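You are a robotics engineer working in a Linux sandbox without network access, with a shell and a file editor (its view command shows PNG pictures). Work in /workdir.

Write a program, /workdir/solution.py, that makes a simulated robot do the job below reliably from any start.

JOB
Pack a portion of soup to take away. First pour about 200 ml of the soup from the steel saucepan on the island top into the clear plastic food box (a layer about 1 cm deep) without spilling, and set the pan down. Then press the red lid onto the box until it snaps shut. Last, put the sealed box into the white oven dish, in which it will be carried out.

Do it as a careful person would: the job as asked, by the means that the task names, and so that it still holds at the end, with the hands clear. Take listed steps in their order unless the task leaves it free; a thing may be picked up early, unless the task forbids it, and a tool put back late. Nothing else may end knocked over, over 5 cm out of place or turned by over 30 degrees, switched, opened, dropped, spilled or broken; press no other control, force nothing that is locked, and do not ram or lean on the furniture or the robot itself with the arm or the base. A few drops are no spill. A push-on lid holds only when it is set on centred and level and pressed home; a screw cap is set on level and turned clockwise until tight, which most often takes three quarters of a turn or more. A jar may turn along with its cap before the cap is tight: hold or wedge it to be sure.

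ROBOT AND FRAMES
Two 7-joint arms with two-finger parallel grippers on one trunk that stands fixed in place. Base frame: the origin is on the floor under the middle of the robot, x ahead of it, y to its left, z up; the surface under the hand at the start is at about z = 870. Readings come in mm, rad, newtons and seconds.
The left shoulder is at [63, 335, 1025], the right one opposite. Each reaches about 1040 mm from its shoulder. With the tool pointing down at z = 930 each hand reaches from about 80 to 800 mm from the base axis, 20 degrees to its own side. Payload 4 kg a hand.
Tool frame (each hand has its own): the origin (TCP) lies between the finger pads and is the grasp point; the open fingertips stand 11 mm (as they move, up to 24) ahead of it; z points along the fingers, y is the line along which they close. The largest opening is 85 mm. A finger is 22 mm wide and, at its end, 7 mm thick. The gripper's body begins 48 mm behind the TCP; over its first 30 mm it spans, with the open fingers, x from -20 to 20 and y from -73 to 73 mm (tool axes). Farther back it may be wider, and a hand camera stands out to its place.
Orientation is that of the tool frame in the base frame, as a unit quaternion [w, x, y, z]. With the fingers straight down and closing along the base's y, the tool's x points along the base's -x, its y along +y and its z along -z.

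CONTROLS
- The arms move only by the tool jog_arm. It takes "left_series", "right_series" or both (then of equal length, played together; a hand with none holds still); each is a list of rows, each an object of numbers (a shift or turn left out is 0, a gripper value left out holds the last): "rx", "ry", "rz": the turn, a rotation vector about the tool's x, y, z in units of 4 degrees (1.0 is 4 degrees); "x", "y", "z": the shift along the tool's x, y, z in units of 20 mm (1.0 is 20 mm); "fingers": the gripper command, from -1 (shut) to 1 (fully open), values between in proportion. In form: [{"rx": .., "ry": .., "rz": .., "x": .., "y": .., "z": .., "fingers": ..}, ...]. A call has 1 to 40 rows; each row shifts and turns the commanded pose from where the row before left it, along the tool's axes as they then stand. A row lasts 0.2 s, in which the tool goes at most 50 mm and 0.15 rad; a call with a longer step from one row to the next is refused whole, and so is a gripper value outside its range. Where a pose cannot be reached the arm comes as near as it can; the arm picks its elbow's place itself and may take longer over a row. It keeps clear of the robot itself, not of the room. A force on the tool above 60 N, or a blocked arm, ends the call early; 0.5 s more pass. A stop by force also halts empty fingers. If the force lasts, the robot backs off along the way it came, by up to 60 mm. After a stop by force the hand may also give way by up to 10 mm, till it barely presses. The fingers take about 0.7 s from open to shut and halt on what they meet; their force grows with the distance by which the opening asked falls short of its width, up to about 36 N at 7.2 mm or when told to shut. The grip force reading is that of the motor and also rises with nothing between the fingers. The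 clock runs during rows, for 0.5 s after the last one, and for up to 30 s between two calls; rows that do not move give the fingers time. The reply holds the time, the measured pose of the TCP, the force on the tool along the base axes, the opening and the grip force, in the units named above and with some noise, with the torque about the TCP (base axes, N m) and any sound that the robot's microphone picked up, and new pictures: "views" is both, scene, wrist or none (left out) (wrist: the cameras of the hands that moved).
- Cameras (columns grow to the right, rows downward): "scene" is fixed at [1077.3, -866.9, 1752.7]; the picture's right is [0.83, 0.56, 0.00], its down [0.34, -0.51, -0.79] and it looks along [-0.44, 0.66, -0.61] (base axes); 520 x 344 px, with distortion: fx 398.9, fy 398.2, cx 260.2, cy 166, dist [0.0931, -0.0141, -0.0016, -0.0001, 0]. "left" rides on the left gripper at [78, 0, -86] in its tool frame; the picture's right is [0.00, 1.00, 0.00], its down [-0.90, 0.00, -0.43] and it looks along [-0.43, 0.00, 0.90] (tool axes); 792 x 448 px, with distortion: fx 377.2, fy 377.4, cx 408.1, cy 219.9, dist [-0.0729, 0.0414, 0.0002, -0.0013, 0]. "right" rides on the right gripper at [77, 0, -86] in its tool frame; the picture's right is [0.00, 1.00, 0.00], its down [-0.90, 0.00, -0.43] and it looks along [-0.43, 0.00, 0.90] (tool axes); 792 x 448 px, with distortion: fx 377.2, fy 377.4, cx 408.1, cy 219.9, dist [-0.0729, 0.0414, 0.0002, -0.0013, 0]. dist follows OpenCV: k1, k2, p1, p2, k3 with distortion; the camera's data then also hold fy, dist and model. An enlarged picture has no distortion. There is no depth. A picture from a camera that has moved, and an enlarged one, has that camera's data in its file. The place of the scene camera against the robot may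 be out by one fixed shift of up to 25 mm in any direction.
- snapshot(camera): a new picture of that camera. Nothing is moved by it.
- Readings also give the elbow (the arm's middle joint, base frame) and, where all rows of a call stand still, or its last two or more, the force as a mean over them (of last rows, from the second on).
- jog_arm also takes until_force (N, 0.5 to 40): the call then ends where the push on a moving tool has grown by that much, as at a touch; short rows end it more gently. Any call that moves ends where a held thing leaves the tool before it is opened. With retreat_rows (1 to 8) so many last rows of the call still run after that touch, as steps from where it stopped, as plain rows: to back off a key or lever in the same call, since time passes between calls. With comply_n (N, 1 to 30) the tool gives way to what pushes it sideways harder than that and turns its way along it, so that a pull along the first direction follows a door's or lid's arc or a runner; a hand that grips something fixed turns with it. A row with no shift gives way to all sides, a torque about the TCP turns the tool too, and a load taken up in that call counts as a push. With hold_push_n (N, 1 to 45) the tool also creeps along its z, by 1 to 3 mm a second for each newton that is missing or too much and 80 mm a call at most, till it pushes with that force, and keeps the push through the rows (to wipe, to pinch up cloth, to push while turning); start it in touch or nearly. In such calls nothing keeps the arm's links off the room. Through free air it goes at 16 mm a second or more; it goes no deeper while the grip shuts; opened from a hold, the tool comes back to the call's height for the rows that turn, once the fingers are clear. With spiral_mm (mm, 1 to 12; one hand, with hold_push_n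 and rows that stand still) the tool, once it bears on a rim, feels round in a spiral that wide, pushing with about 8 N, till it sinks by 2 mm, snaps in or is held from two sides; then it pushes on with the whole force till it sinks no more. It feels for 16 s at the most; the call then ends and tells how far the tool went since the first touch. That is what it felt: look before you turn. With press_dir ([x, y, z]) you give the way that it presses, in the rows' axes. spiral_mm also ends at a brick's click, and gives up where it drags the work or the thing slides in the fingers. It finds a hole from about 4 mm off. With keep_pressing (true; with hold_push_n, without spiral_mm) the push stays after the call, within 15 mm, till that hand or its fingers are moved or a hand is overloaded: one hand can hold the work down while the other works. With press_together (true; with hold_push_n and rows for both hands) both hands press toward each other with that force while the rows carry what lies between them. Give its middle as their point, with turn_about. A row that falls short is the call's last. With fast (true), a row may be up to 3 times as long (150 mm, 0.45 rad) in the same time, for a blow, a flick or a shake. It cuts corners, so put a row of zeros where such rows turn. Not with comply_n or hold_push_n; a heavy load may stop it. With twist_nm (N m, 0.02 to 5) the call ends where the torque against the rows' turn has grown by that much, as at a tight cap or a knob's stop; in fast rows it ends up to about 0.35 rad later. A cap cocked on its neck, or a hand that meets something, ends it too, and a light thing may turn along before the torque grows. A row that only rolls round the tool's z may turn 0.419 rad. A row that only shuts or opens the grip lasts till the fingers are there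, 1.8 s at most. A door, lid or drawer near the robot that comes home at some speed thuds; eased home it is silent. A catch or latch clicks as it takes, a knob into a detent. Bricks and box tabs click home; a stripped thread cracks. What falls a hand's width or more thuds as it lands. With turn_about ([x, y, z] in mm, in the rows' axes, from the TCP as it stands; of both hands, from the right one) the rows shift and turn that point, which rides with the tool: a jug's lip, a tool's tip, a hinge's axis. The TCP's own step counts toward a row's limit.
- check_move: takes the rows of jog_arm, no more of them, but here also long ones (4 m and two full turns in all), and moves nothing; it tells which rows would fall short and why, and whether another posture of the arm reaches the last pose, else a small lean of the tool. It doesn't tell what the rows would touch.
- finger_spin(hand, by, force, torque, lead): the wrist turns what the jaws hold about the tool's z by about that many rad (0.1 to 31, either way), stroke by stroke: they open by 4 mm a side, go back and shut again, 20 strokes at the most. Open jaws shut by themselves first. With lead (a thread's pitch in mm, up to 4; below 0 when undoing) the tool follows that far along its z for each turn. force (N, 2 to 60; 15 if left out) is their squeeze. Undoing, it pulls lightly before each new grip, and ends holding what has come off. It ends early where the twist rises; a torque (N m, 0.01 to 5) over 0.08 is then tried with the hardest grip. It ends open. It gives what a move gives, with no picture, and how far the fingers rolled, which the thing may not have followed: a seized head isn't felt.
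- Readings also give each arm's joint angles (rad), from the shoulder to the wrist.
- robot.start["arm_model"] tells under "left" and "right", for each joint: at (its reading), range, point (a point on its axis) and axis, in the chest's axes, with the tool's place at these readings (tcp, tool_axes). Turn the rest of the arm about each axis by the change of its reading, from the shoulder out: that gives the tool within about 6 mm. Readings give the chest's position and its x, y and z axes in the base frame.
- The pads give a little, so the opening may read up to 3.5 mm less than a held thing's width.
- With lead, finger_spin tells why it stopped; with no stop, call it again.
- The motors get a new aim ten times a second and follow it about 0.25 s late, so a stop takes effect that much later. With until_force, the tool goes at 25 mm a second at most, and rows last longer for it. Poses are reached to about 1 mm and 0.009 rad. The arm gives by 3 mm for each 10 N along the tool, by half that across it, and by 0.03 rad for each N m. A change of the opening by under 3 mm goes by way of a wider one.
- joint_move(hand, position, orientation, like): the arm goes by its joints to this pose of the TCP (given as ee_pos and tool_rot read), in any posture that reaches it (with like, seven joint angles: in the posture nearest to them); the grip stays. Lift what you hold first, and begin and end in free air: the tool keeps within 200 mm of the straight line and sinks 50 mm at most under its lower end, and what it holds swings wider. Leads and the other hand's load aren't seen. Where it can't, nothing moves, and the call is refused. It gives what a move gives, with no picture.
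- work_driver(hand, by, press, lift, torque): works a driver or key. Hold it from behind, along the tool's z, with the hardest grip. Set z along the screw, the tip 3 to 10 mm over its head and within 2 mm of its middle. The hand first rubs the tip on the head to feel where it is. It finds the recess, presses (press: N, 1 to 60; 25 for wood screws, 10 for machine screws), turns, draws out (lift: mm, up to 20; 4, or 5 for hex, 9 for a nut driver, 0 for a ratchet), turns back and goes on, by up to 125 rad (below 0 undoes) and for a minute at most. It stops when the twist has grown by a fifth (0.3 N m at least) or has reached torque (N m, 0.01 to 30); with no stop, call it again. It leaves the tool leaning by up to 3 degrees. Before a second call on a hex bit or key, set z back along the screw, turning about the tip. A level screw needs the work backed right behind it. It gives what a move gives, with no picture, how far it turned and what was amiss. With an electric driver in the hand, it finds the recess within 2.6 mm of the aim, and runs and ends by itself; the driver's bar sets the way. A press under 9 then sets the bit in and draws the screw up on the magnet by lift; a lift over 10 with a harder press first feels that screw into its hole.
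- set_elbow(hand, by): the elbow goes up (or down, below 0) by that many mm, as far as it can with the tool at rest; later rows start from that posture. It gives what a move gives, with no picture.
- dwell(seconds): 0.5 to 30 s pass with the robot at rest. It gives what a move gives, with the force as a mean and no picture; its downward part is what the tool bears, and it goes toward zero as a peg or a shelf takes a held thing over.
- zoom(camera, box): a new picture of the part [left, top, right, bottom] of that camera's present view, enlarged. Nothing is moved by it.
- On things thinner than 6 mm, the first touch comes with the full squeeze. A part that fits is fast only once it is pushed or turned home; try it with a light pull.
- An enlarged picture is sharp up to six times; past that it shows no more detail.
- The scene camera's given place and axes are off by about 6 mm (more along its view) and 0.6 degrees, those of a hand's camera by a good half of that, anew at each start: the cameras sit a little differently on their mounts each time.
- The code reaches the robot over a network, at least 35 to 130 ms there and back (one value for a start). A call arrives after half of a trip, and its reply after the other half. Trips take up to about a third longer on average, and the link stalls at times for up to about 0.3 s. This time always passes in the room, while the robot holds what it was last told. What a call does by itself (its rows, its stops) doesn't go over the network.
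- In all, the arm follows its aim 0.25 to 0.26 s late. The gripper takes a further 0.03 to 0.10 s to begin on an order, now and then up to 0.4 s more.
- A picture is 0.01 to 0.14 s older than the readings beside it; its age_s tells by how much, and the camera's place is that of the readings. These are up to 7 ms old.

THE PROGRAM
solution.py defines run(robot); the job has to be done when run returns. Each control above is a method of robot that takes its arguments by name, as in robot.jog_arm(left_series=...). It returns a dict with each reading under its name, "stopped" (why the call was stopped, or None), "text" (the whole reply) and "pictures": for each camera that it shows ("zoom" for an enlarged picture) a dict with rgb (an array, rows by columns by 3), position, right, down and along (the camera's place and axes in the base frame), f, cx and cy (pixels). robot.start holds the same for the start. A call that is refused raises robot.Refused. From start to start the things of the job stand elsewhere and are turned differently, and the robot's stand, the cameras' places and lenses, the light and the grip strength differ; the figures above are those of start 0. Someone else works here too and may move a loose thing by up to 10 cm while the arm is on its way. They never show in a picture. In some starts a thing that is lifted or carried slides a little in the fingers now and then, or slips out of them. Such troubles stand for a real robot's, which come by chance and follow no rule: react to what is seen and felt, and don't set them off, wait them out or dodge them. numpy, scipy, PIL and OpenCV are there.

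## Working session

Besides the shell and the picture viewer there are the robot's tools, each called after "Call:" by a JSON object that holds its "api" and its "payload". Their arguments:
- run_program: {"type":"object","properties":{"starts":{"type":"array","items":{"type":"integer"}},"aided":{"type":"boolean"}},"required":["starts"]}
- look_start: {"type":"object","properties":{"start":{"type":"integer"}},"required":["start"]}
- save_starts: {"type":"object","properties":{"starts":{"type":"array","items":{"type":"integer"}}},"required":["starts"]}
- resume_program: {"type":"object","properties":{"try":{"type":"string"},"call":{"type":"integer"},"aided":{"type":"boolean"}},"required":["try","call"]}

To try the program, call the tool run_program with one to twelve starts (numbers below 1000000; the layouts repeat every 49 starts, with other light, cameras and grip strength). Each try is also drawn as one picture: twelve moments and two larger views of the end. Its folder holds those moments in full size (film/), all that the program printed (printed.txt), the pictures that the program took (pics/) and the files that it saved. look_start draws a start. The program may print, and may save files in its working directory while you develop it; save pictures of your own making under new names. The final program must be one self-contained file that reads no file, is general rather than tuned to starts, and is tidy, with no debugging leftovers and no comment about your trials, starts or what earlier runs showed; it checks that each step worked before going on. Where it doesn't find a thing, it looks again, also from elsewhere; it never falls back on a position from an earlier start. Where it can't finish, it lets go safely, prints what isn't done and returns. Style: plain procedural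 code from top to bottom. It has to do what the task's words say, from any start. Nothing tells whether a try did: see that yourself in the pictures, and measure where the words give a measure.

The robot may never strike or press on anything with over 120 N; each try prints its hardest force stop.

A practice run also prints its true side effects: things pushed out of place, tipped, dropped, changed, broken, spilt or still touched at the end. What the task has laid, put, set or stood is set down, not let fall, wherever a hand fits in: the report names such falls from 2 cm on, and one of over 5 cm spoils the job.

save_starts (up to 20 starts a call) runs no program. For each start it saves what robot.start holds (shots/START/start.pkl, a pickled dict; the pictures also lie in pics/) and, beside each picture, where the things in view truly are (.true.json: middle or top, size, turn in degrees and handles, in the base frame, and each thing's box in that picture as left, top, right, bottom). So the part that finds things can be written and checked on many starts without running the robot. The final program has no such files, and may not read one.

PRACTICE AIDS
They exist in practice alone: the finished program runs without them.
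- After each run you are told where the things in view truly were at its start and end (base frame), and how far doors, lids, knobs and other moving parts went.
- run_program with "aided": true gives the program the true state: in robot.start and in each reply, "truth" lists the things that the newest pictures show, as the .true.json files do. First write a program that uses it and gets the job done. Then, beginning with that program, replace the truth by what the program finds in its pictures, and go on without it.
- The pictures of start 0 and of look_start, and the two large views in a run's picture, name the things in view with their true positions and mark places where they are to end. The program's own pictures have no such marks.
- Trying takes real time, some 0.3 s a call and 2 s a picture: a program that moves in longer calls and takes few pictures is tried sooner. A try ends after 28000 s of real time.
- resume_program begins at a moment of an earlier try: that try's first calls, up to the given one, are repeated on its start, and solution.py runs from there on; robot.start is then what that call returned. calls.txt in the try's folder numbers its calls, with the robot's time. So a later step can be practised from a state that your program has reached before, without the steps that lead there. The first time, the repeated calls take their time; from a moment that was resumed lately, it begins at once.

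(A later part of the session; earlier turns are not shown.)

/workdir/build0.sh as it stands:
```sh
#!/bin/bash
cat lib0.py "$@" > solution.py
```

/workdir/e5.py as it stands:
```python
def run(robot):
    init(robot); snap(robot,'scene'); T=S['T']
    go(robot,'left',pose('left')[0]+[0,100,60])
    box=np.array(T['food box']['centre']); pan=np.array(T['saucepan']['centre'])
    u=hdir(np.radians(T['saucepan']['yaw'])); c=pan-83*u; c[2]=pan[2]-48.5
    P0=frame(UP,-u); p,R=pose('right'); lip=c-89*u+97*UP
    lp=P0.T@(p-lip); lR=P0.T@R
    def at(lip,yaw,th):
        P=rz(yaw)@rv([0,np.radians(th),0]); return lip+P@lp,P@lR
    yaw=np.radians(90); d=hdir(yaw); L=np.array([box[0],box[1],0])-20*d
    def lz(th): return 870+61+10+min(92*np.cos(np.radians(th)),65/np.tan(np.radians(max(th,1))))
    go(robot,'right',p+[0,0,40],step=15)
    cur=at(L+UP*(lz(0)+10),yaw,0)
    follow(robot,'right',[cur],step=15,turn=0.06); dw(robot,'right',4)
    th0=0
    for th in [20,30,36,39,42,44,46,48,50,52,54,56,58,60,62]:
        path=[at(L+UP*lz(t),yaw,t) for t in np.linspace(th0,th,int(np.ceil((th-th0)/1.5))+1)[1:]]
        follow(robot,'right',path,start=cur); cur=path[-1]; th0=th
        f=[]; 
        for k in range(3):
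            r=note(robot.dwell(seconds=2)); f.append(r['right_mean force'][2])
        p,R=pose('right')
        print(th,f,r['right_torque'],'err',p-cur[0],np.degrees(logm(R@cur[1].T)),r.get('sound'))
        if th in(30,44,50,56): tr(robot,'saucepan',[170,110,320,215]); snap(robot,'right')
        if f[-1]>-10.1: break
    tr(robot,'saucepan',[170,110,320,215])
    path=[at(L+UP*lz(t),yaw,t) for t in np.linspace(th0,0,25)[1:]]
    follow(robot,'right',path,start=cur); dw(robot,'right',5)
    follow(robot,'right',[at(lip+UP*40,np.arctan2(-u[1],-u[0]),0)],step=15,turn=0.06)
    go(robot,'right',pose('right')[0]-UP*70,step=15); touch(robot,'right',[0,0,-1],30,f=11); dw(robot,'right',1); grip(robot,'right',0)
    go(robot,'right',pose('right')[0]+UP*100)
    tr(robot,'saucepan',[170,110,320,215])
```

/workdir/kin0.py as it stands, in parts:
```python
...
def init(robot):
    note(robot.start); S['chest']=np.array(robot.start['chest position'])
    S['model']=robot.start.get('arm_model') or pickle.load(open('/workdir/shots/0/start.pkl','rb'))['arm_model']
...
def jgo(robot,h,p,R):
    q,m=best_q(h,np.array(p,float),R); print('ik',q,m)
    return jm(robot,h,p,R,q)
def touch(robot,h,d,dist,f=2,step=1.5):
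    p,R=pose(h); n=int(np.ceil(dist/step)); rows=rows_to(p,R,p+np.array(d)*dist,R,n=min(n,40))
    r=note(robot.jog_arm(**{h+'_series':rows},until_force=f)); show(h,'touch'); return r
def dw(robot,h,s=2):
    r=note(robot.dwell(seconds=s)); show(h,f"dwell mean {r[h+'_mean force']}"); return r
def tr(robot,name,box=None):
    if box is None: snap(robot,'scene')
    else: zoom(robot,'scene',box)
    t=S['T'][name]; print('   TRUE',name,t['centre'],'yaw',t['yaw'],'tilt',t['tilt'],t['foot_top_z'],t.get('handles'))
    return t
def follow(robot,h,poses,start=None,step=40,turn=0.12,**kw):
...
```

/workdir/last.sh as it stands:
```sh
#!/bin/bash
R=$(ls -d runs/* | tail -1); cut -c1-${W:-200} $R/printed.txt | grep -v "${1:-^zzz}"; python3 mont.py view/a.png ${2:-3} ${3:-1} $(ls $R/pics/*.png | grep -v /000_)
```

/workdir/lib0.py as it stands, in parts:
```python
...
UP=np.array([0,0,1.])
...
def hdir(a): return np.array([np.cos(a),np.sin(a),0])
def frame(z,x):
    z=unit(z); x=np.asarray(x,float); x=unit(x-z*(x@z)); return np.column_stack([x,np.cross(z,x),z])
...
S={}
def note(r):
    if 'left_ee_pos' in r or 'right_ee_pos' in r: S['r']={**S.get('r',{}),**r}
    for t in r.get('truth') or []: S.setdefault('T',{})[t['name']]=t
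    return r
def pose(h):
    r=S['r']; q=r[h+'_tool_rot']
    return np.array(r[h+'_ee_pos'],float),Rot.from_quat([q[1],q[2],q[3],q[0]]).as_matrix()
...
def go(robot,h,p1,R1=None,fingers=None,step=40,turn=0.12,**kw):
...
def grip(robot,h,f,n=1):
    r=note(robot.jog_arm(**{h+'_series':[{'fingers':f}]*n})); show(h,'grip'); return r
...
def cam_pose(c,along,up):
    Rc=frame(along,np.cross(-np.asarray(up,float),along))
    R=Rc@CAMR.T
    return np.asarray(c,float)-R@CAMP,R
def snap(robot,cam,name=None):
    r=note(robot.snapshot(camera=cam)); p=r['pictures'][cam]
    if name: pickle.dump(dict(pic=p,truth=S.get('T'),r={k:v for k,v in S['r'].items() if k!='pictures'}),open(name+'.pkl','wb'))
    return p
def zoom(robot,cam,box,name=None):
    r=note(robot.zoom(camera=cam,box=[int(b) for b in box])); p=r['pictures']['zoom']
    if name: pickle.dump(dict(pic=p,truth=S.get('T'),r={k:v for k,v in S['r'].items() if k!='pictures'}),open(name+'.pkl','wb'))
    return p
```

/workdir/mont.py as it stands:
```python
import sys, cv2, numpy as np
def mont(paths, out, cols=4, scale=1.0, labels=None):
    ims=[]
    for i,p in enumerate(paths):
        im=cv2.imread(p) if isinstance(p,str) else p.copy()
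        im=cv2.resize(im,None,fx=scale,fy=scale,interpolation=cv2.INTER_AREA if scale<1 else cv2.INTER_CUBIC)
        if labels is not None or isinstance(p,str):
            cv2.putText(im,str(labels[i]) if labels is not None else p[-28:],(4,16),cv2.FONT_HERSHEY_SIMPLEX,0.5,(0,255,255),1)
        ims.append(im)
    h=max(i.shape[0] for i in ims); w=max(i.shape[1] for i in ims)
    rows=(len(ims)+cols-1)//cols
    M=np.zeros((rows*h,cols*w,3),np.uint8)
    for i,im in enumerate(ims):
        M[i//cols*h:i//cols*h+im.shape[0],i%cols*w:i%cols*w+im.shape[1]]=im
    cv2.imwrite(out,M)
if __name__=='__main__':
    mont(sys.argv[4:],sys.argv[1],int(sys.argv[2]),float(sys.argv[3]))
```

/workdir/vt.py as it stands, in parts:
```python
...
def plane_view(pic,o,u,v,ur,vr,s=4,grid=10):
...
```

Call:
{"api": "resume_program", "payload": {"try": "008_start0", "call": 25, "aided": true}}

```text
start 0: the program ran to its end; ended at 89 s after 19 calls; force stops 0; side effects: food box/cap is still touched; picture: runs/009_start0/film.png
truly, at the start (base frame, mm): saucepan middle [480.0, -446.0, 919.0], turned -134.0 degrees; food box middle [522.0, -12.0, 900.0], turned -88.0 degrees; oven dish middle [909.0, 31.0, 900.0], turned -129.0 degrees; lid middle [390.0, 270.0, 883.0], turned 180.0 degrees
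truly, at the end (base frame, mm): saucepan middle [486.0, -448.0, 919.0], turned -125.0 degrees; food box middle [522.0, -12.0, 900.0], turned -88.0 degrees; oven dish middle [909.0, 31.0, 900.0], turned -129.0 degrees; lid middle [390.0, 370.0, 981.0], turned 180.0 degrees
go err=0.7,0.1 t=50.3 left p=[ 389.9  446.2 1011.7] z=[ 0.  0. -1.] x=[-1.  0.  0.] F=[0.3, -0.8, -0.3] M=[0.08, 0.06, -0.01] w=12.2 g=35.8 stop=None
go err=0.3,0.1 t=51.5 right p=[ 440.2 -486.8 1054.3] z=[ 0.59  0.6  -0.54] x=[0.38 0.39 0.84] F=[-0.2, 0.1, -11.9] M=[-1.1, 1.05, -0.01] w=19.9 g=35.5 stop=None
STOP stopped in row 4 (right hand): the held thing left the tool; the commanded pose is now the measured one
dwell mean [-0.14, 0.07, -0.06] t=57.4 right p=[ 452.9 -456.2 1057.8] z=[ 0.54  0.68 -0.51] x=[0.3  0.4  0.86] F=[-1.3, -0.3, -0.1] M=[-0.01, -0.01, -0.01] w=0.0 g=28.7 stop=None
20 [0.04, 0.07, 0.02] [0.0, 0.0, -0.06] err [ -62.26 -200.47   15.8 ] [  2.2   -1.17 -37.44] None
   TRUE saucepan [485.0, -447.0, 919.0] yaw -126.0 tilt 0 [870.0, 967.0] [[422.0, -536.0, 955.0]]
dwell mean [0.06, 0.03, 0.03] t=80.2 right p=[ 452.7 -456.7 1048. ] z=[ 0.54  0.68 -0.51] x=[0.3  0.4  0.86] F=[-0.6, -0.1, -0.4] M=[-0.02, 0.02, -0.02] w=0.0 g=28.4 stop=None
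go err=1.0,0.2 t=83.1 right p=[ 440.7 -486.7  982.9] z=[ 0.59  0.6  -0.55] x=[0.38 0.39 0.84] F=[0.4, 0.0, 0.7] M=[0.0, 0.01, 0.0] w=0.0 g=28.8 stop=None
touch t=85.3 right p=[ 440.5 -486.7  978.7] z=[ 0.59  0.6  -0.54] x=[0.38 0.39 0.84] F=[-0.1, 0.3, 0.6] M=[0.0, -0.02, -0.03] w=0.0 g=28.6 stop=stopped in row 8 (right hand):
dwell mean [-0.02, 0.16, 0.54] t=86.8 right p=[ 441.4 -486.2  978.7] z=[ 0.59  0.6  -0.54] x=[0.38 0.39 0.84] F=[-0.3, 0.5, 0.1] M=[-0.07, -0.01, -0.01] w=0.0 g=28.8 stop=None
grip t=88.0 right p=[ 441.4 -486.2  978.4] z=[ 0.58  0.6  -0.55] x=[0.38 0.39 0.84] F=[-0.4, 0.4, 0.0] M=[0.04, 0.01, 0.0] w=43.3 g=0.0 stop=None
go err=1.5,0.3 t=89.2 right p=[ 441.1 -487.6 1078.1] z=[ 0.58  0.6  -0.55] x=[0.38 0.4  0.83] F=[-0.2, 0.5, 0.3] M=[-0.09, 0.01, 0.01] w=43.3 g=0.1 stop=None
   TRUE saucepan [486.0, -448.0, 919.0] yaw -125.0 tilt 0 [870.0, 967.0] [[423.0, -538.0, 955.0]]
```

```bash
cd /workdir; ./last.sh "^go" 4 0.65
```

```text
STOP stopped in row 4 (right hand): the held thing left the tool; the commanded pose is now the measured one
dwell mean [-0.14, 0.07, -0.06] t=57.4 right p=[ 452.9 -456.2 1057.8] z=[ 0.54  0.68 -0.51] x=[0.3  0.4  0.86] F=[-1.3, -0.3, -0.1] M=[-0.01, -0.01, -0.01] w=0.0 g=28.7 stop=None
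20 [0.04, 0.07, 0.02] [0.0, 0.0, -0.06] err [ -62.26 -200.47   15.8 ] [  2.2   -1.17 -37.44] None
   TRUE saucepan [485.0, -447.0, 919.0] yaw -126.0 tilt 0 [870.0, 967.0] [[422.0, -536.0, 955.0]]
dwell mean [0.06, 0.03, 0.03] t=80.2 right p=[ 452.7 -456.7 1048. ] z=[ 0.54  0.68 -0.51] x=[0.3  0.4  0.86] F=[-0.6, -0.1, -0.4] M=[-0.02, 0.02, -0.02] w=0.0 g=28.4 stop=None
touch t=85.3 right p=[ 440.5 -486.7  978.7] z=[ 0.59  0.6  -0.54] x=[0.38 0.39 0.84] F=[-0.1, 0.3, 0.6] M=[0.0, -0.02, -0.03] w=0.0 g=28.6 stop=stopped in row 8 (right hand):
dwell mean [-0.02, 0.16, 0.54] t=86.8 right p=[ 441.4 -486.2  978.7] z=[ 0.59  0.6  -0.54] x=[0.38 0.39 0.84] F=[-0.3, 0.5, 0.1] M=[-0.07, -0.01, -0.01] w=0.0 g=28.8 stop=None
grip t=88.0 right p=[ 441.4 -486.2  978.4] z=[ 0.58  0.6  -0.55] x=[0.38 0.39 0.84] F=[-0.4, 0.4, 0.0] M=[0.04, 0.01, 0.0] w=43.3 g=0.0 stop=None
   TRUE saucepan [486.0, -448.0, 919.0] yaw -125.0 tilt 0 [870.0, 967.0] [[423.0, -538.0, 955.0]]
```

View /workdir/view/a.png

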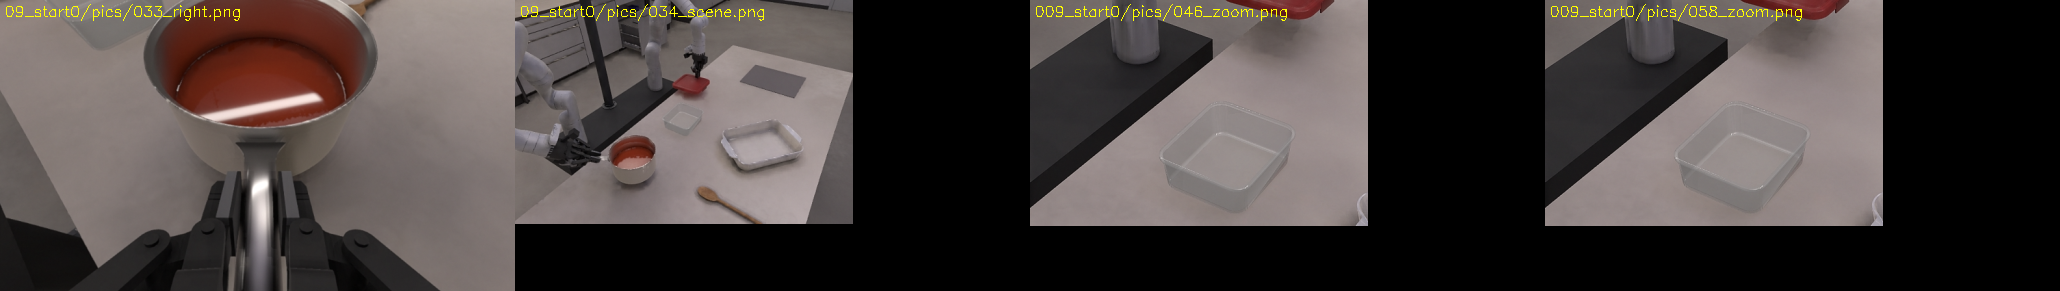

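```bash
cd /workdir; cat > e6.py <<'E'
def run(robot):
    init(robot); T=S['T']
    pan=np.array(T['saucepan']['centre'])
    u=hdir(np.radians(T['saucepan']['yaw'])); c=pan-83*u; c[2]=870
    # profile of right gripper
    go(robot,'right',[400,-150,1100],frame([0,0,-1],[-1,0,0]),fingers=-0.55)
    p,R=cam_pose([400,330,1190],[0,-1,0],[0,0,-1]); jgo(robot,'left',p,R); note(robot.dwell(seconds=1))
    zoom(robot,'left',[408-200,220-113,408+200,220+113],'prof')
    go(robot,'right',[400,-450,1150])
    for a,r0 in [(33,140),(26,140),(20,140),(12,140),(20,125),(26,125),(40,140),(20,170)]:
        a=np.radians(a)
        g=c+r0*u+[0,0,82]; R=frame(-u*np.cos(a)-UP*np.sin(a),UP)
        if pose('right')[0][2]>1100: jgo(robot,'right',g+[0,0,130],R)
        go(robot,'right',g+[0,0,45],R,fingers=0); touch(robot,'right',[0,0,-1],55,f=3); 
        p,_=pose('right'); print('PITCH',np.degrees(a),r0,'TCP z',p[2]-870,'r',(p-c)@u)
        go(robot,'right',p-UP*1.5,R); F=[];M=[]
        for k in range(4):
            r=note(robot.dwell(seconds=0.5)); F.append(r['right_contact_force']);M.append(r['right_torque'])
        F=np.mean(F,0);M=np.mean(M,0); print('  F',F,'M',M,'contact r',(p-c)@u+1000*(M@np.cross(u,UP))/F[2])
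        go(robot,'right',g+[0,0,45],R)
    tr(robot,'saucepan')
E
./build0.sh kin0.py e6.py
```

```text
(no output)
```

Call:
{"api": "run_program", "payload": {"starts": [0], "aided": true}}

```text
start 0: the program ran to its end; ended at 109 s after 71 calls; force stops 0; side effects: none; picture: runs/010_start0/film.png
truly, at the start (base frame, mm): saucepan middle [480.0, -446.0, 919.0], turned -134.0 degrees; food box middle [522.0, -12.0, 900.0], turned -88.0 degrees; oven dish middle [909.0, 31.0, 900.0], turned -129.0 degrees; lid middle [390.0, 270.0, 883.0], turned 180.0 degrees
truly, at the end (base frame, mm): saucepan middle [480.0, -446.0, 919.0], turned -135.0 degrees; food box middle [522.0, -12.0, 900.0], turned -88.0 degrees; oven dish middle [909.0, 31.0, 900.0], turned -129.0 degrees; lid middle [390.0, 270.0, 883.0], turned 180.0 degrees
02, -0.03, 0.04] w=42.7 g=0.0 stop=None
go err=1.2,0.5 t=72.6 right p=[ 451.3 -477.1  997.7] z=[ 0.63  0.65 -0.43] x=[0.3  0.31 0.9 ] F=[-0.6, 0.0, 0.5] M=[0.0, -0.02, -0.01] w=42.7 g=0.2 stop=None
touch t=76.4 right p=[ 450.8 -476.8  976.4] z=[ 0.63  0.65 -0.43] x=[0.3  0.31 0.9 ] F=[-0.1, 0.3, 0.2] M=[-0.05, 0.03, -0.03] w=42.7 g=0.1 stop=stopped in row 16 (right hand)
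PITCH 26.0 125 TCP z 106.39999999999998 r 125.43969026783323
go err=0.6,0.3 t=77.2 right p=[ 450.7 -476.8  975.5] z=[ 0.62  0.64 -0.44] x=[0.31 0.32 0.9 ] F=[0.5, 0.2, 0.6] M=[-0.01, -0.01, 0.0] w=42.7 g=0.1 stop=None
  F [ 0.17 -0.3  -0.15] M [-0.02  0.02  0.01] contact r -51.51575966420326
go err=0.1,0.4 t=82.2 right p=[ 450.8 -476.3  997.1] z=[ 0.62  0.65 -0.44] x=[0.3  0.32 0.9 ] F=[0.4, 0.3, 0.8] M=[-0.01, 0.01, 0.02] w=42.7 g=0.2 stop=None
go err=0.9,0.3 t=83.4 right p=[ 440.3 -487.9  996.8] z=[ 0.54  0.55 -0.64] x=[0.45 0.46 0.77] F=[0.0, -0.5, -0.1] M=[0.01, -0.03, -0.01] w=42.7 g=0.1 stop=None
touch t=90.1 right p=[ 441.1 -485.9  954.1] z=[ 0.53  0.55 -0.64] x=[0.45 0.46 0.77] F=[0.9, -0.6, 0.4] M=[-0.04, 0.04, -0.03] w=42.7 g=0.0 stop=stopped in row 30 (right hand)
PITCH 40.0 140 TCP z 84.10000000000002 r 138.7238686443672
go err=1.1,0.3 t=90.9 right p=[ 441.1 -486.   953.7] z=[ 0.53  0.55 -0.65] x=[0.45 0.46 0.76] F=[-0.2, -0.2, 1.8] M=[-0.17, 0.15, -0.01] w=42.7 g=0.1 stop=None
  F [ 0.4  -0.12  3.42] M [-0.22  0.22  0.02] contact r 228.51791306728353
go err=0.9,0.3 t=96.2 right p=[ 439.9 -486.3  996.7] z=[ 0.53  0.55 -0.64] x=[0.44 0.46 0.77] F=[-1.0, 1.4, 1.1] M=[-0.01, -0.05, 0.03] w=42.7 g=0.1 stop=None
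go err=2.1,0.5 t=97.3 right p=[ 420.  -510.3  998.1] z=[ 0.65  0.68 -0.33] x=[0.23 0.24 0.94] F=[-0.2, 0.0, 0.7] M=[0.01, 0.0, -0.01] w=42.7 g=0.0 stop=None
touch t=103.0 right p=[ 420.5 -508.1  961.8] z=[ 0.65  0.68 -0.34] x=[0.24 0.24 0.94] F=[-0.3, 0.4, -0.8] M=[-0.04, 0.0, 0.02] w=42.7 g=0.1 stop=stopped in row 25 (right hand)
PITCH 20.0 170 TCP z 91.79999999999995 r 169.00317464334066
go err=1.8,0.2 t=103.8 right p=[ 420.9 -508.8  961.9] z=[ 0.65  0.68 -0.34] x=[0.24 0.24 0.94] F=[-0.4, -0.8, 2.6] M=[-0.19, 0.25, -0.05] w=42.7 g=0.0 stop=None
  F [-0.18 -0.2   3.15] M [-0.13  0.15  0.01] contact r 231.19827944080976
go err=2.1,0.2 t=108.8 right p=[ 418.8 -507.8  995.2] z=[ 0.65  0.68 -0.34] x=[0.24 0.25 0.94] F=[0.3, 0.1, -0.6] M=[0.02, -0.02, -0.06] w=42.7 g=0.1 stop=None
   TRUE saucepan [480.0, -446.0, 919.0] yaw -135.0 tilt 0 [870.0, 967.0] [[403.0, -523.0, 955.0]]
```

```bash
cd /workdir; R=$(ls -d runs/* | tail -1); grep -E "PITCH|  F|TRUE" $R/printed.txt; python3 - <<E
from vt import *
d=pickle.load(open('$R/prof.pkl','rb')); p=d['r']['right_ee_pos']; print(p)
cv2.imwrite('view/a.png',plane_view(d['pic'],p,[-1,0,0],[0,0,1],(-110,130),(-35,200),s=4))
E
```

```text
PITCH 33.0 140 TCP z 95.70000000000005 r 140.99120200361938
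  F [-1.1  -2.05  2.83] M [-0.16  0.18  0.03] contact r 227.86005725669736
PITCH 26.0 140 TCP z 107.29999999999995 r 141.86181419298967
  F [-0.12  0.02  4.03] M [-0.27  0.24  0.01] contact r 230.21123284485412
PITCH 20.0 140 TCP z 118.20000000000005 r 139.93687373299107
  F [0.38 0.7  2.65] M [-0.17  0.17  0.01] contact r 231.27824406772638
PITCH 12.000000000000002 140 TCP z 122.79999999999995 r 140.58674769628382
  F [-1.83 -1.93  5.97] M [-0.47  0.5   0.02] contact r 255.3115334642108
PITCH 20.0 125 TCP z 116.79999999999995 r 125.51162424786706
  F [-0.15 -0.1   0.2 ] M [-0.02  0.02  0.01] contact r 249.23646419266132
PITCH 26.0 125 TCP z 106.39999999999998 r 125.43969026783323
  F [ 0.17 -0.3  -0.15] M [-0.02  0.02  0.01] contact r -51.51575966420326
PITCH 40.0 140 TCP z 84.10000000000002 r 138.7238686443672
  F [ 0.4  -0.12  3.42] M [-0.22  0.22  0.02] contact r 228.51791306728353
PITCH 20.0 170 TCP z 91.79999999999995 r 169.00317464334066
  F [-0.18 -0.2   3.15] M [-0.13  0.15  0.01] contact r 231.19827944080976
   TRUE saucepan [480.0, -446.0, 919.0] yaw -135.0 tilt 0 [870.0, 967.0] [[403.0, -523.0, 955.0]]
[400.7, -148.2, 1101.1]
```

View /workdir/view/a.png

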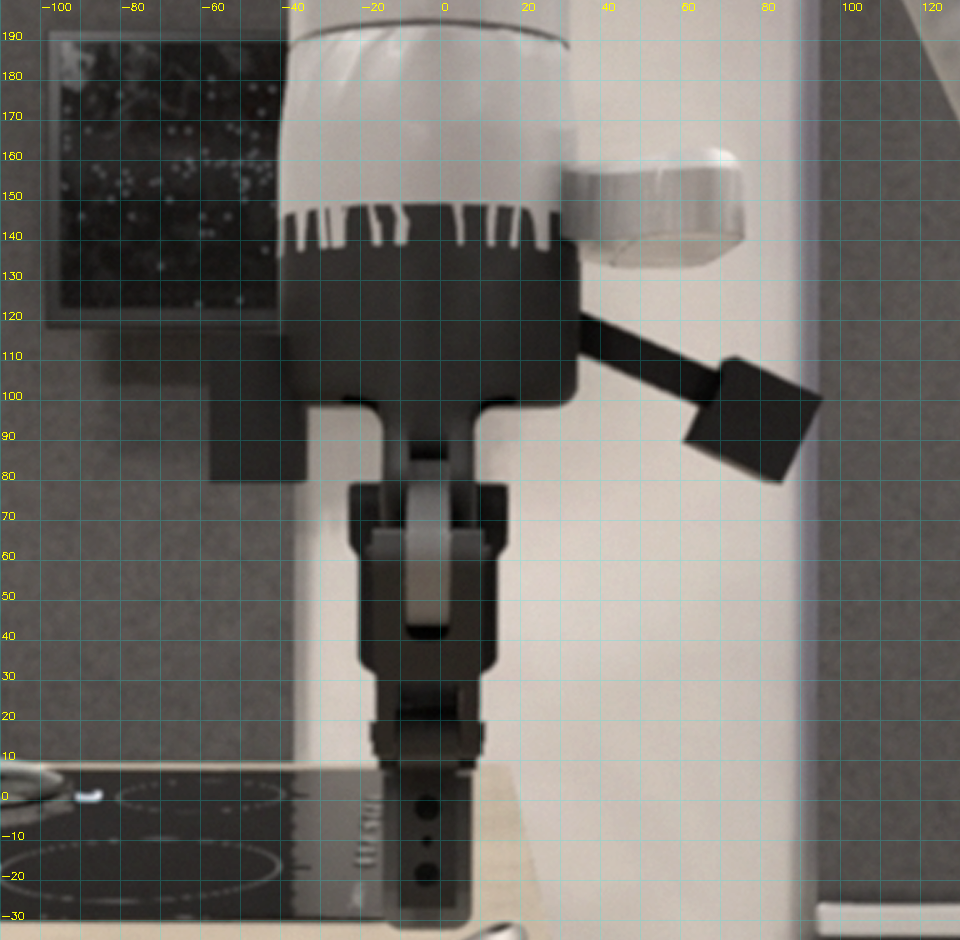

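```bash
cd /workdir; python3 - <<'E'
s=open('e5.py').read()
s=s.replace("""    go(robot,'left',pose('left')[0]+[0,100,60])
""","""    go(robot,'left',pose('left')[0]+[0,200,0])
    pan=np.array(T['saucepan']['centre']); u=hdir(np.radians(T['saucepan']['yaw'])); c=pan-83*u; c[2]=870
    a=np.radians(43)
    g=c+135*u+[0,0,82]; R=frame(-u*np.cos(a)-UP*np.sin(a),UP)
    jgo(robot,'right',g+[0,0,130],R); go(robot,'right',g+[0,0,8],R,fingers=0); touch(robot,'right',[0,0,-1],20); grip(robot,'right',-1); dw(robot,'right')
    go(robot,'right',pose('right')[0]+[0,0,45],step=8); dw(robot,'right'); tr(robot,'saucepan',[45,165,245,305])
""").replace("    follow(robot,'right',[cur],step=15,turn=0.06); dw(robot,'right',4)","    r=follow(robot,'right',[cur],step=15,turn=0.06); dw(robot,'right',4)\n    if r['stopped']: return")
open('e5.py','w').write(s)
E
./build0.sh kin0.py e5.py
```

```text
(no output)
```

Call:
{"api": "run_program", "payload": {"starts": [0], "aided": true}}

```text
start 0: the program ran to its end; ended at 102 s after 45 calls; force stops 0; side effects: spilled 161 ml or g; something was spilt; picture: runs/011_start0/film.png
truly, at the start (base frame, mm): saucepan middle [480.0, -446.0, 919.0], turned -134.0 degrees; food box middle [522.0, -12.0, 900.0], turned -88.0 degrees; oven dish middle [909.0, 31.0, 900.0], turned -129.0 degrees; lid middle [390.0, 270.0, 883.0], turned 180.0 degrees
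truly, at the end (base frame, mm): saucepan middle [479.0, -449.0, 919.0], turned -134.0 degrees; food box middle [510.0, 46.0, 900.0], turned -89.0 degrees; oven dish middle [909.0, 31.0, 900.0], turned -129.0 degrees; lid middle [390.0, 270.0, 883.0], turned 180.0 degrees
0.52 -0.69] x=[0.47 0.5  0.73] F=[0.6, -0.6, -12.2] M=[-1.07, 1.02, -0.01] w=19.9 g=35.3 stop=None
dwell mean [-0.05, 0.01, -12.07] t=19.7 right p=[ 444.2 -483.   992.2] z=[ 0.51  0.52 -0.69] x=[0.47 0.5  0.73] F=[-0.4, -0.4, -12.0] M=[-1.04, 1.03, -0.01] w=19.9 g=34.6 stop=None
   TRUE saucepan [480.0, -446.0, 962.0] yaw -134.0 tilt 1 [912.0, 1013.0] [[404.0, -525.0, 1000.0]]
go err=1.4,0.7 t=21.0 right p=[ 443.4 -483.5 1033.3] z=[ 0.51  0.53 -0.68] x=[0.47 0.49 0.73] F=[-0.8, -0.4, -11.6] M=[-1.04, 1.04, 0.0] w=19.9 g=35.6 stop=None
dwell mean [-0.12, 0.09, -11.96] t=29.5 right p=[ 523.9 -255.1 1021.7] z=[ 0.    0.73 -0.69] x=[-0.    0.69  0.73] F=[0.2, -0.4, -11.9] M=[-1.42, 0.02, 0.03] w=19.9 g=35.6 stop=None
20 [-12.12, -12.08, -12.1] [-1.27, 0.0, 0.01] err [ 2.15  0.47 -1.29] [-0.16  0.16  0.18] None
30 [-12.09, -12.14, -11.88] [-1.06, 0.0, 0.01] err [ 1.05  0.49 -2.77] [ 0.16  0.11 -0.04] None
   TRUE saucepan [523.0, -211.0, 1057.0] yaw -90.0 tilt 33 [922.0, 1193.0] [[523.0, -282.0, 1148.0]]
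36 [-11.86, -11.5, -11.58] [-0.9, 0.0, -0.01] err [ 1.75  1.26 -1.79] [-0.36  0.25  0.04] None
39 [-11.31, -11.04, -10.92] [-0.78, 0.0, 0.02] err [ 0.55  1.8  -1.62] [-0.2   0.17 -0.14] None
42 [-10.49, -10.26, -10.05] [-0.62, 0.01, 0.02] err [ 0.05  1.23 -2.01] [-0.2   0.07  0.17] None
   TRUE saucepan [522.0, -198.0, 1083.0] yaw -90.0 tilt 45 [926.0, 1240.0] [[522.0, -249.0, 1187.0]]
dwell mean [-0.01, 0.01, -10.15] t=89.2 right p=[ 522.3 -255.2 1012.3] z=[ 0.01  0.72 -0.7 ] x=[-0.    0.7   0.72] F=[0.3, -0.1, -9.8] M=[-1.19, 0.04, 0.0] w=19.9 g=36.0 stop=None
go err=2.5,3.3 t=94.8 right p=[ 446.1 -483.5  964.5] z=[ 0.53  0.55 -0.64] x=[0.45 0.46 0.77] F=[-0.6, -0.7, -1.2] M=[0.4, -0.42, -0.03] w=19.9 g=36.5 stop=None
touch t=97.0 right p=[ 443.4 -485.3  957.5] z=[ 0.54  0.56 -0.63] x=[0.44 0.45 0.77] F=[0.6, 1.4, -5.3] M=[-0.38, 0.3, -0.05] w=19.9 g=36.0 stop=stopped in row 8 (right hand):
dwell mean [-0.44, 0.37, -6.14] t=98.5 right p=[ 443.9 -485.8  958.1] z=[ 0.53  0.56 -0.64] x=[0.44 0.46 0.77] F=[0.0, 0.5, -6.2] M=[-0.2, 0.28, 0.15] w=19.9 g=35.9 stop=None
grip t=99.5 right p=[ 444.8 -484.9  957.5] z=[ 0.53  0.55 -0.65] x=[0.45 0.47 0.76] F=[0.2, 0.0, 0.2] M=[0.01, 0.03, 0.02] w=42.4 g=0.1 stop=None
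go err=2.1,0.1 t=101.5 right p=[ 442.9 -485.3 1056.8] z=[ 0.53  0.55 -0.65] x=[0.45 0.47 0.76] F=[-0.3, -0.2, -0.6] M=[0.01, 0.01, 0.01] w=42.4 g=0.0 stop=None
   TRUE saucepan [479.0, -449.0, 919.0] yaw -134.0 tilt 0 [870.0, 967.0] [[404.0, -528.0, 955.0]]
```

```bash
cd /workdir; ./last.sh "^go" 4 0.65
```

```text
ik [-0.81  0.26  0.18  1.78 -0.85  1.42  2.06] 0.6177598593551321
jm t=6.8 right p=[ 443.7 -484.2 1082. ] z=[ 0.51  0.53 -0.68] x=[0.47 0.49 0.73] F=[-0.4, -0.7, 0.9] M=[0.05, -0.01, 0.0] w=85.0 g=0.1 stop=None
   q [-0.84, 0.258, 0.145, 1.772, -0.846, 1.422, 2.056]
touch t=10.9 right p=[ 444.2 -482.5  947.9] z=[ 0.51  0.53 -0.68] x=[0.47 0.49 0.73] F=[0.1, -0.1, -0.5] M=[-0.01, -0.02, -0.02] w=42.7 g=0.1 stop=stopped in row 11 (right hand)
grip t=12.1 right p=[ 445.  -483.2  948.1] z=[ 0.5   0.53 -0.68] x=[0.47 0.49 0.73] F=[1.2, -0.3, 0.0] M=[-0.03, -0.01, 0.14] w=19.9 g=35.5 stop=None
dwell mean [0.4, 0.02, -0.03] t=14.6 right p=[ 445.  -483.2  948.1] z=[ 0.5   0.53 -0.68] x=[0.47 0.49 0.73] F=[-0.1, -0.2, -1.0] M=[-0.07, -0.14, 0.14] w=19.9 g=35.5 stop=None
dwell mean [-0.05, 0.01, -12.07] t=19.7 right p=[ 444.2 -483.   992.2] z=[ 0.51  0.52 -0.69] x=[0.47 0.5  0.73] F=[-0.4, -0.4, -12.0] M=[-1.04, 1.03, -0.01] w=19.9 g=34.6 stop=None
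   TRUE saucepan [480.0, -446.0, 962.0] yaw -134.0 tilt 1 [912.0, 1013.0] [[404.0, -525.0, 1000.0]]
dwell mean [-0.12, 0.09, -11.96] t=29.5 right p=[ 523.9 -255.1 1021.7] z=[ 0.    0.73 -0.69] x=[-0.    0.69  0.73] F=[0.2, -0.4, -11.9] M=[-1.42, 0.02, 0.03] w=19.9 g=35.6 stop=None
20 [-12.12, -12.08, -12.1] [-1.27, 0.0, 0.01] err [ 2.15  0.47 -1.29] [-0.16  0.16  0.18] None
30 [-12.09, -12.14, -11.88] [-1.06, 0.0, 0.01] err [ 1.05  0.49 -2.77] [ 0.16  0.11 -0.04] None
   TRUE saucepan [523.0, -211.0, 1057.0] yaw -90.0 tilt 33 [922.0, 1193.0] [[523.0, -282.0, 1148.0]]
36 [-11.86, -11.5, -11.58] [-0.9, 0.0, -0.01] err [ 1.75  1.26 -1.79] [-0.36  0.25  0.04] None
39 [-11.31, -11.04, -10.92] [-0.78, 0.0, 0.02] err [ 0.55  1.8  -1.62] [-0.2   0.17 -0.14] None
42 [-10.49, -10.26, -10.05] [-0.62, 0.01, 0.02] err [ 0.05  1.23 -2.01] [-0.2   0.07  0.17] None
   TRUE saucepan [522.0, -198.0, 1083.0] yaw -90.0 tilt 45 [926.0, 1240.0] [[522.0, -249.0, 1187.0]]
dwell mean [-0.01, 0.01, -10.15] t=89.2 right p=[ 522.3 -255.2 1012.3] z=[ 0.01  0.72 -0.7 ] x=[-0.    0.7   0.72] F=[0.3, -0.1, -9.8] M=[-1.19, 0.04, 0.0] w=19.9 g=36.0 stop=None
touch t=97.0 right p=[ 443.4 -485.3  957.5] z=[ 0.54  0.56 -0.63] x=[0.44 0.45 0.77] F=[0.6, 1.4, -5.3] M=[-0.38, 0.3, -0.05] w=19.9 g=36.0 stop=stopped in row 8 (right hand):
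dwell mean [-0.44, 0.37, -6.14] t=98.5 right p=[ 443.9 -485.8  958.1] z=[ 0.53  0.56 -0.64] x=[0.44 0.46 0.77] F=[0.0, 0.5, -6.2] M=[-0.2, 0.28, 0.15] w=19.9 g=35.9 stop=None
grip t=99.5 right p=[ 444.8 -484.9  957.5] z=[ 0.53  0.55 -0.65] x=[0.45 0.47 0.76] F=[0.2, 0.0, 0.2] M=[0.01, 0.03, 0.02] w=42.4 g=0.1 stop=None
   TRUE saucepan [479.0, -449.0, 919.0] yaw -134.0 tilt 0 [870.0, 967.0] [[404.0, -528.0, 955.0]]
```

View /workdir/view/a.png

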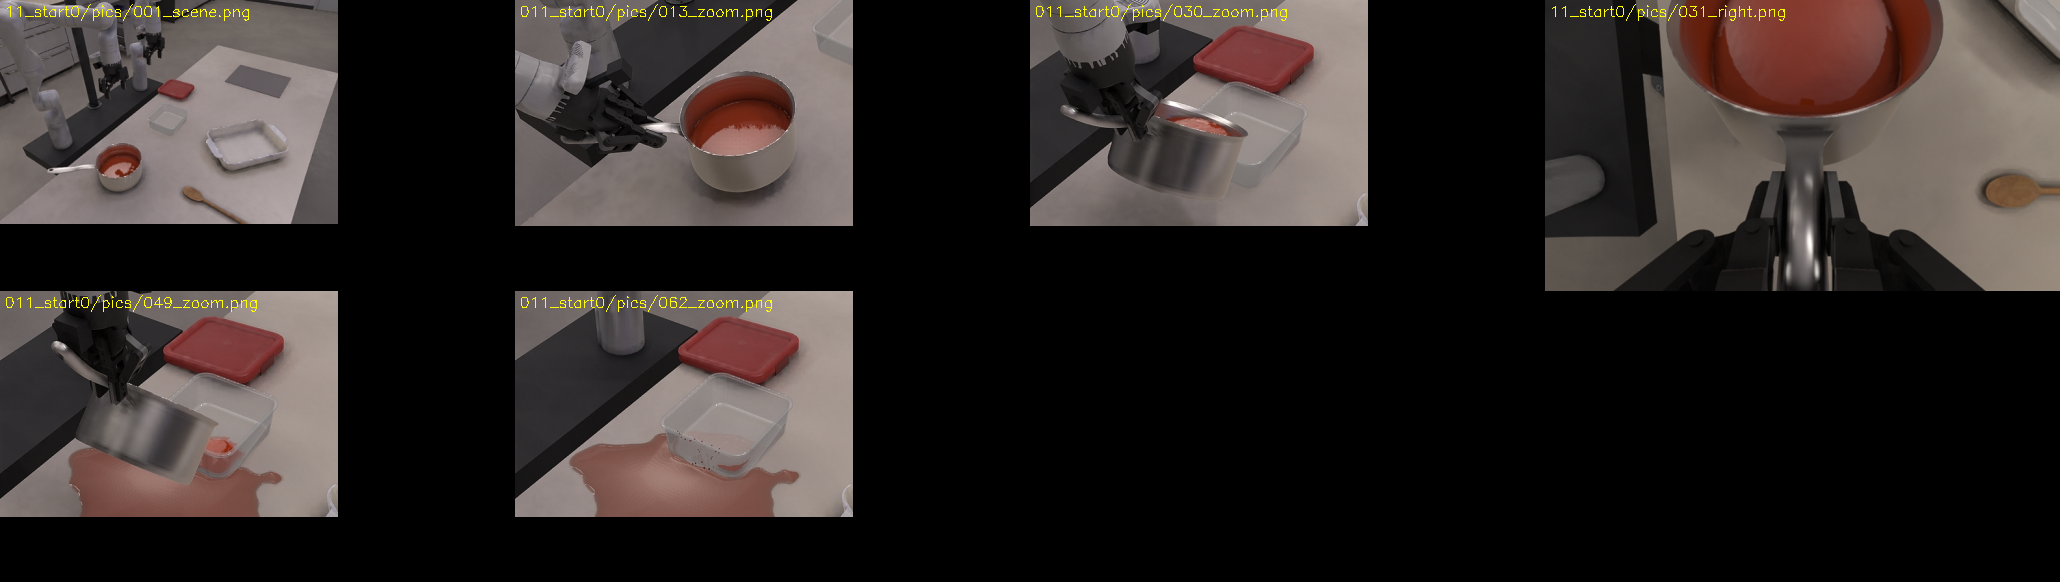

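```bash
cd /workdir; R=$(ls -d runs/* | tail -1); ls $R/film; python3 - <<E
from mont import mont; import cv2,glob
f=sorted(glob.glob('$R/film/*.png'))[:6]; print(cv2.imread(f[0]).shape)
mont(f,'view/a.png',3,1)
E
```

```text
00_0s.png
01_7s.png
02_12s.png
03_25s.png
04_38s.png
05_49s.png
06_55s.png
07_67s.png
08_78s.png
09_89s.png
10_95s.png
11_102s.png
(400, 640, 3)
```

View /workdir/view/a.png

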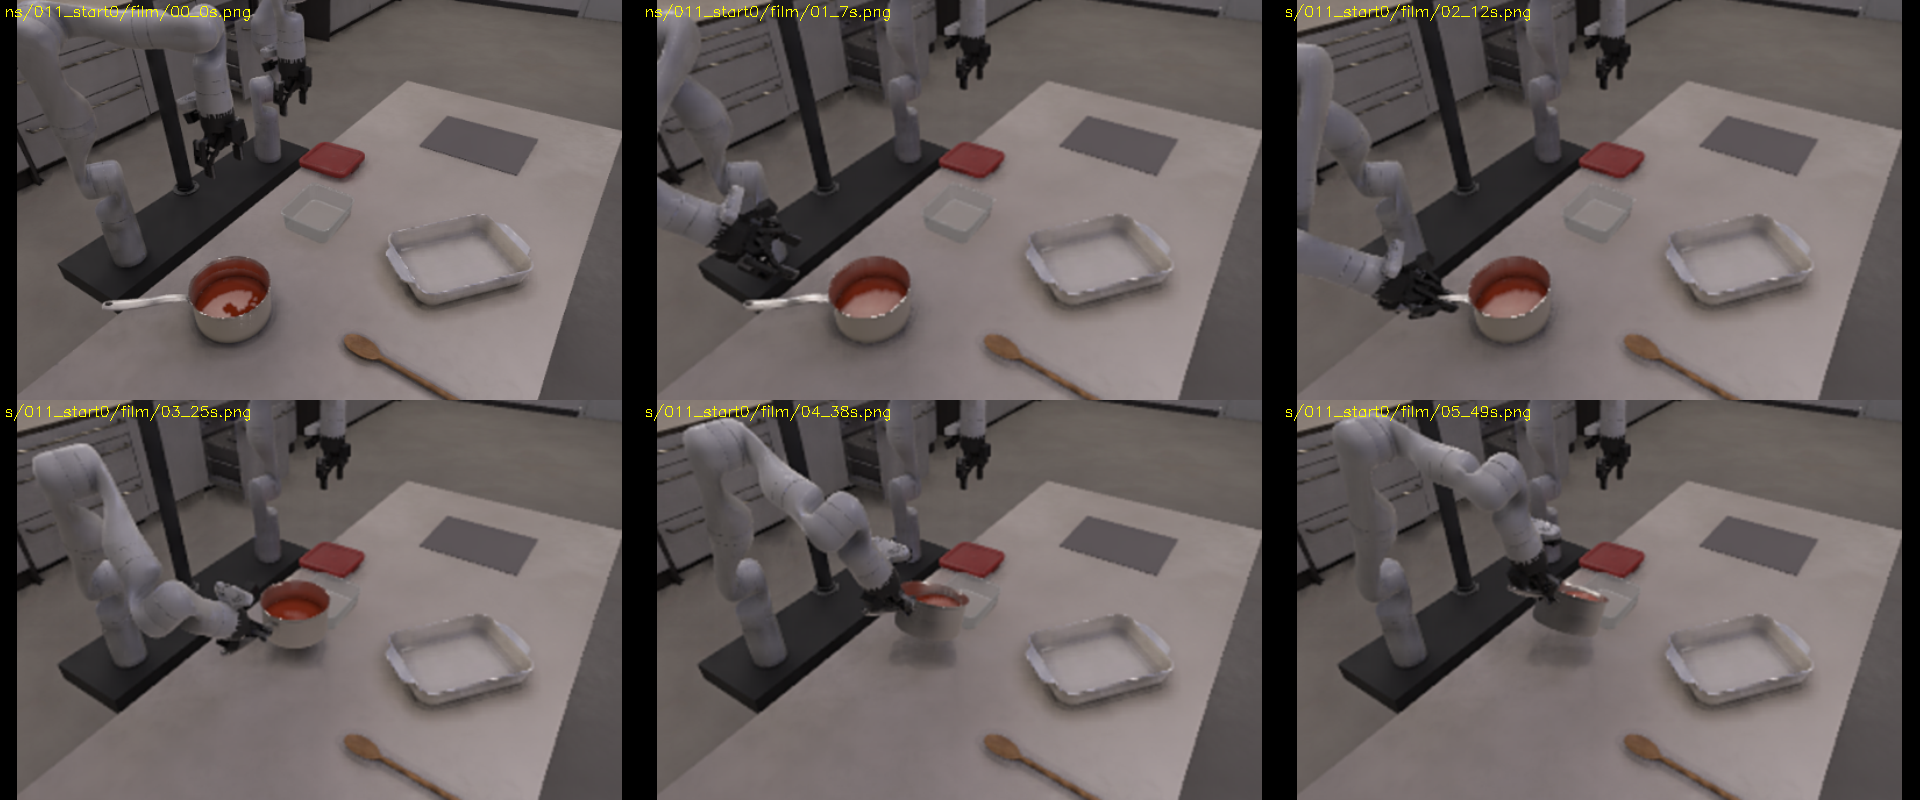

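```bash
cd /workdir; python3 - <<'E'
s=open('e5.py').read()
s=s.replace("    th0=0\n","""    box=np.array(tr(robot,'food box')['centre']); L=np.array([box[0],box[1],0])-20*d
    c2=at(L+UP*(lz(0)+10),yaw,0); follow(robot,'right',[c2],start=cur,step=15); cur=c2; tr(robot,'food box')
    p,R=cam_pose(box+[-60,230,230],[60,-230,-230],UP); jgo(robot,'left',p,R)
    th0=0
""").replace("if th in(30,44,50,56): tr(robot,'saucepan',[170,110,320,215]); snap(robot,'right')","if th in(30,39,42): tr(robot,'saucepan',[190,110,340,215]); snap(robot,'left')").replace("[20,30,36,39,42,44","[30,34,37,39,42,44")
s=s.replace("dw(robot,'right',5)","dw(robot,'right',5); snap(robot,'left')")
open('e5.py','w').write(s)
E
./build0.sh kin0.py e5.py
```

```text
(no output)
```

Call:
{"api": "run_program", "payload": {"starts": [0], "aided": true}}

```text
start 0: the program ran to its end; ended at 100 s after 48 calls; force stops 0; side effects: spilled 199 ml or g; something was spilt; picture: runs/012_start0/film.png
truly, at the start (base frame, mm): saucepan middle [480.0, -446.0, 919.0], turned -134.0 degrees; food box middle [522.0, -12.0, 900.0], turned -88.0 degrees; oven dish middle [909.0, 31.0, 900.0], turned -129.0 degrees; lid middle [390.0, 270.0, 883.0], turned 180.0 degrees
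truly, at the end (base frame, mm): saucepan middle [481.0, -447.0, 919.0], turned -134.0 degrees; food box middle [502.0, 107.0, 900.0], turned -91.0 degrees; oven dish middle [909.0, 31.0, 900.0], turned -129.0 degrees; lid middle [390.0, 271.0, 883.0], turned -180.0 degrees
 p=[ 443.2 -483.5 1032.9] z=[ 0.51  0.52 -0.68] x=[0.48 0.49 0.73] F=[0.0, 0.4, -12.4] M=[-1.05, 1.02, 0.0] w=20.2 g=35.5 stop=None
dwell mean [0.06, 0.11, -12.04] t=28.9 right p=[ 522.2 -254.5 1024. ] z=[-0.    0.73 -0.69] x=[0.01 0.69 0.73] F=[0.6, 0.2, -11.5] M=[-1.44, 0.01, 0.02] w=20.2 g=36.2 stop=None
   TRUE food box [510.0, 47.0, 900.0] yaw -89.0 tilt 0 [870.0, 931.0] None
   TRUE food box [502.0, 107.0, 900.0] yaw -91.0 tilt 0 [870.0, 931.0] None
ik [-0.27  0.52  0.3   2.07 -1.25  1.56  2.63] 0.41954947069429416
jm t=35.1 left p=[ 464.8  222.  1028.2] z=[ 0.24 -0.92 -0.32] x=[ 0.08 -0.31  0.95] F=[0.6, 0.1, -0.3] M=[-0.03, 0.03, -0.04] w=85.3 g=0.0 stop=None
   q [-0.281, 0.518, 0.288, 2.07, -1.244, 1.555, 2.632]
30 [-11.7, -11.87, -11.88] [-0.9, 0.01, 0.01] err [0.8  0.45 0.05] [-0.14  0.12  0.41] None
   TRUE saucepan [510.0, -159.0, 1052.0] yaw -90.0 tilt 38 [908.0, 1197.0] [[510.0, -223.0, 1148.0]]
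34 [-11.36, -11.2, -10.93] [-0.71, -0.01, 0.0] err [1.3  0.12 0.25] [0.18 0.23 0.41] None
37 [-10.67, -10.67, -10.65] [-0.66, 0.02, 0.0] err [-0.3   0.67 -0.36] [0.34 0.18 0.15] None
39 [-10.21, -10.01, -9.93] [-0.59, 0.04, 0.0] err [-0.6  -0.25  0.43] [0.39 0.19 0.15] None
   TRUE saucepan [509.0, -152.0, 1073.0] yaw -90.0 tilt 47 [915.0, 1232.0] [[509.0, -201.0, 1178.0]]
   TRUE saucepan [509.0, -152.0, 1073.0] yaw -90.0 tilt 47 [915.0, 1232.0] [[509.0, -201.0, 1178.0]]
dwell mean [0.05, 0.03, -9.95] t=86.4 right p=[ 508.2 -195.4 1016. ] z=[ 0.    0.72 -0.69] x=[0.01 0.69 0.72] F=[0.0, 0.3, -9.7] M=[-1.13, 0.04, -0.04] w=19.5 g=35.5 stop=None
go err=2.7,2.7 t=93.4 right p=[ 446.5 -483.5  963.6] z=[ 0.52  0.55 -0.66] x=[0.46 0.47 0.76] F=[-1.4, -1.6, -0.8] M=[0.31, -0.31, -0.04] w=19.5 g=35.5 stop=None
touch t=95.2 right p=[ 445.5 -483.9  960.4] z=[ 0.54  0.56 -0.63] x=[0.44 0.45 0.77] F=[-1.5, -0.8, -0.3] M=[-0.09, 0.24, -0.08] w=19.5 g=35.9 stop=stopped in row 6 (right hand):
dwell mean [0.31, 0.34, -0.32] t=96.7 right p=[ 445.5 -483.9  960.4] z=[ 0.54  0.56 -0.63] x=[0.44 0.45 0.78] F=[0.3, 0.5, 0.9] M=[-0.11, 0.2, 0.08] w=19.5 g=35.4 stop=None
grip t=98.7 right p=[ 445.3 -484.7  959.7] z=[ 0.52  0.54 -0.66] x=[0.46 0.47 0.75] F=[0.4, -0.1, -0.2] M=[-0.01, -0.01, -0.02] w=42.5 g=0.0 stop=None
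go err=2.0,0.1 t=100.0 right p=[ 443.4 -484.1 1059.7] z=[ 0.52  0.54 -0.66] x=[0.46 0.47 0.75] F=[0.8, 0.4, 0.0] M=[-0.03, 0.01, -0.02] w=42.5 g=0.1 stop=None
   TRUE saucepan [481.0, -447.0, 919.0] yaw -134.0 tilt 0 [870.0, 967.0] [[405.0, -526.0, 955.0]]
```

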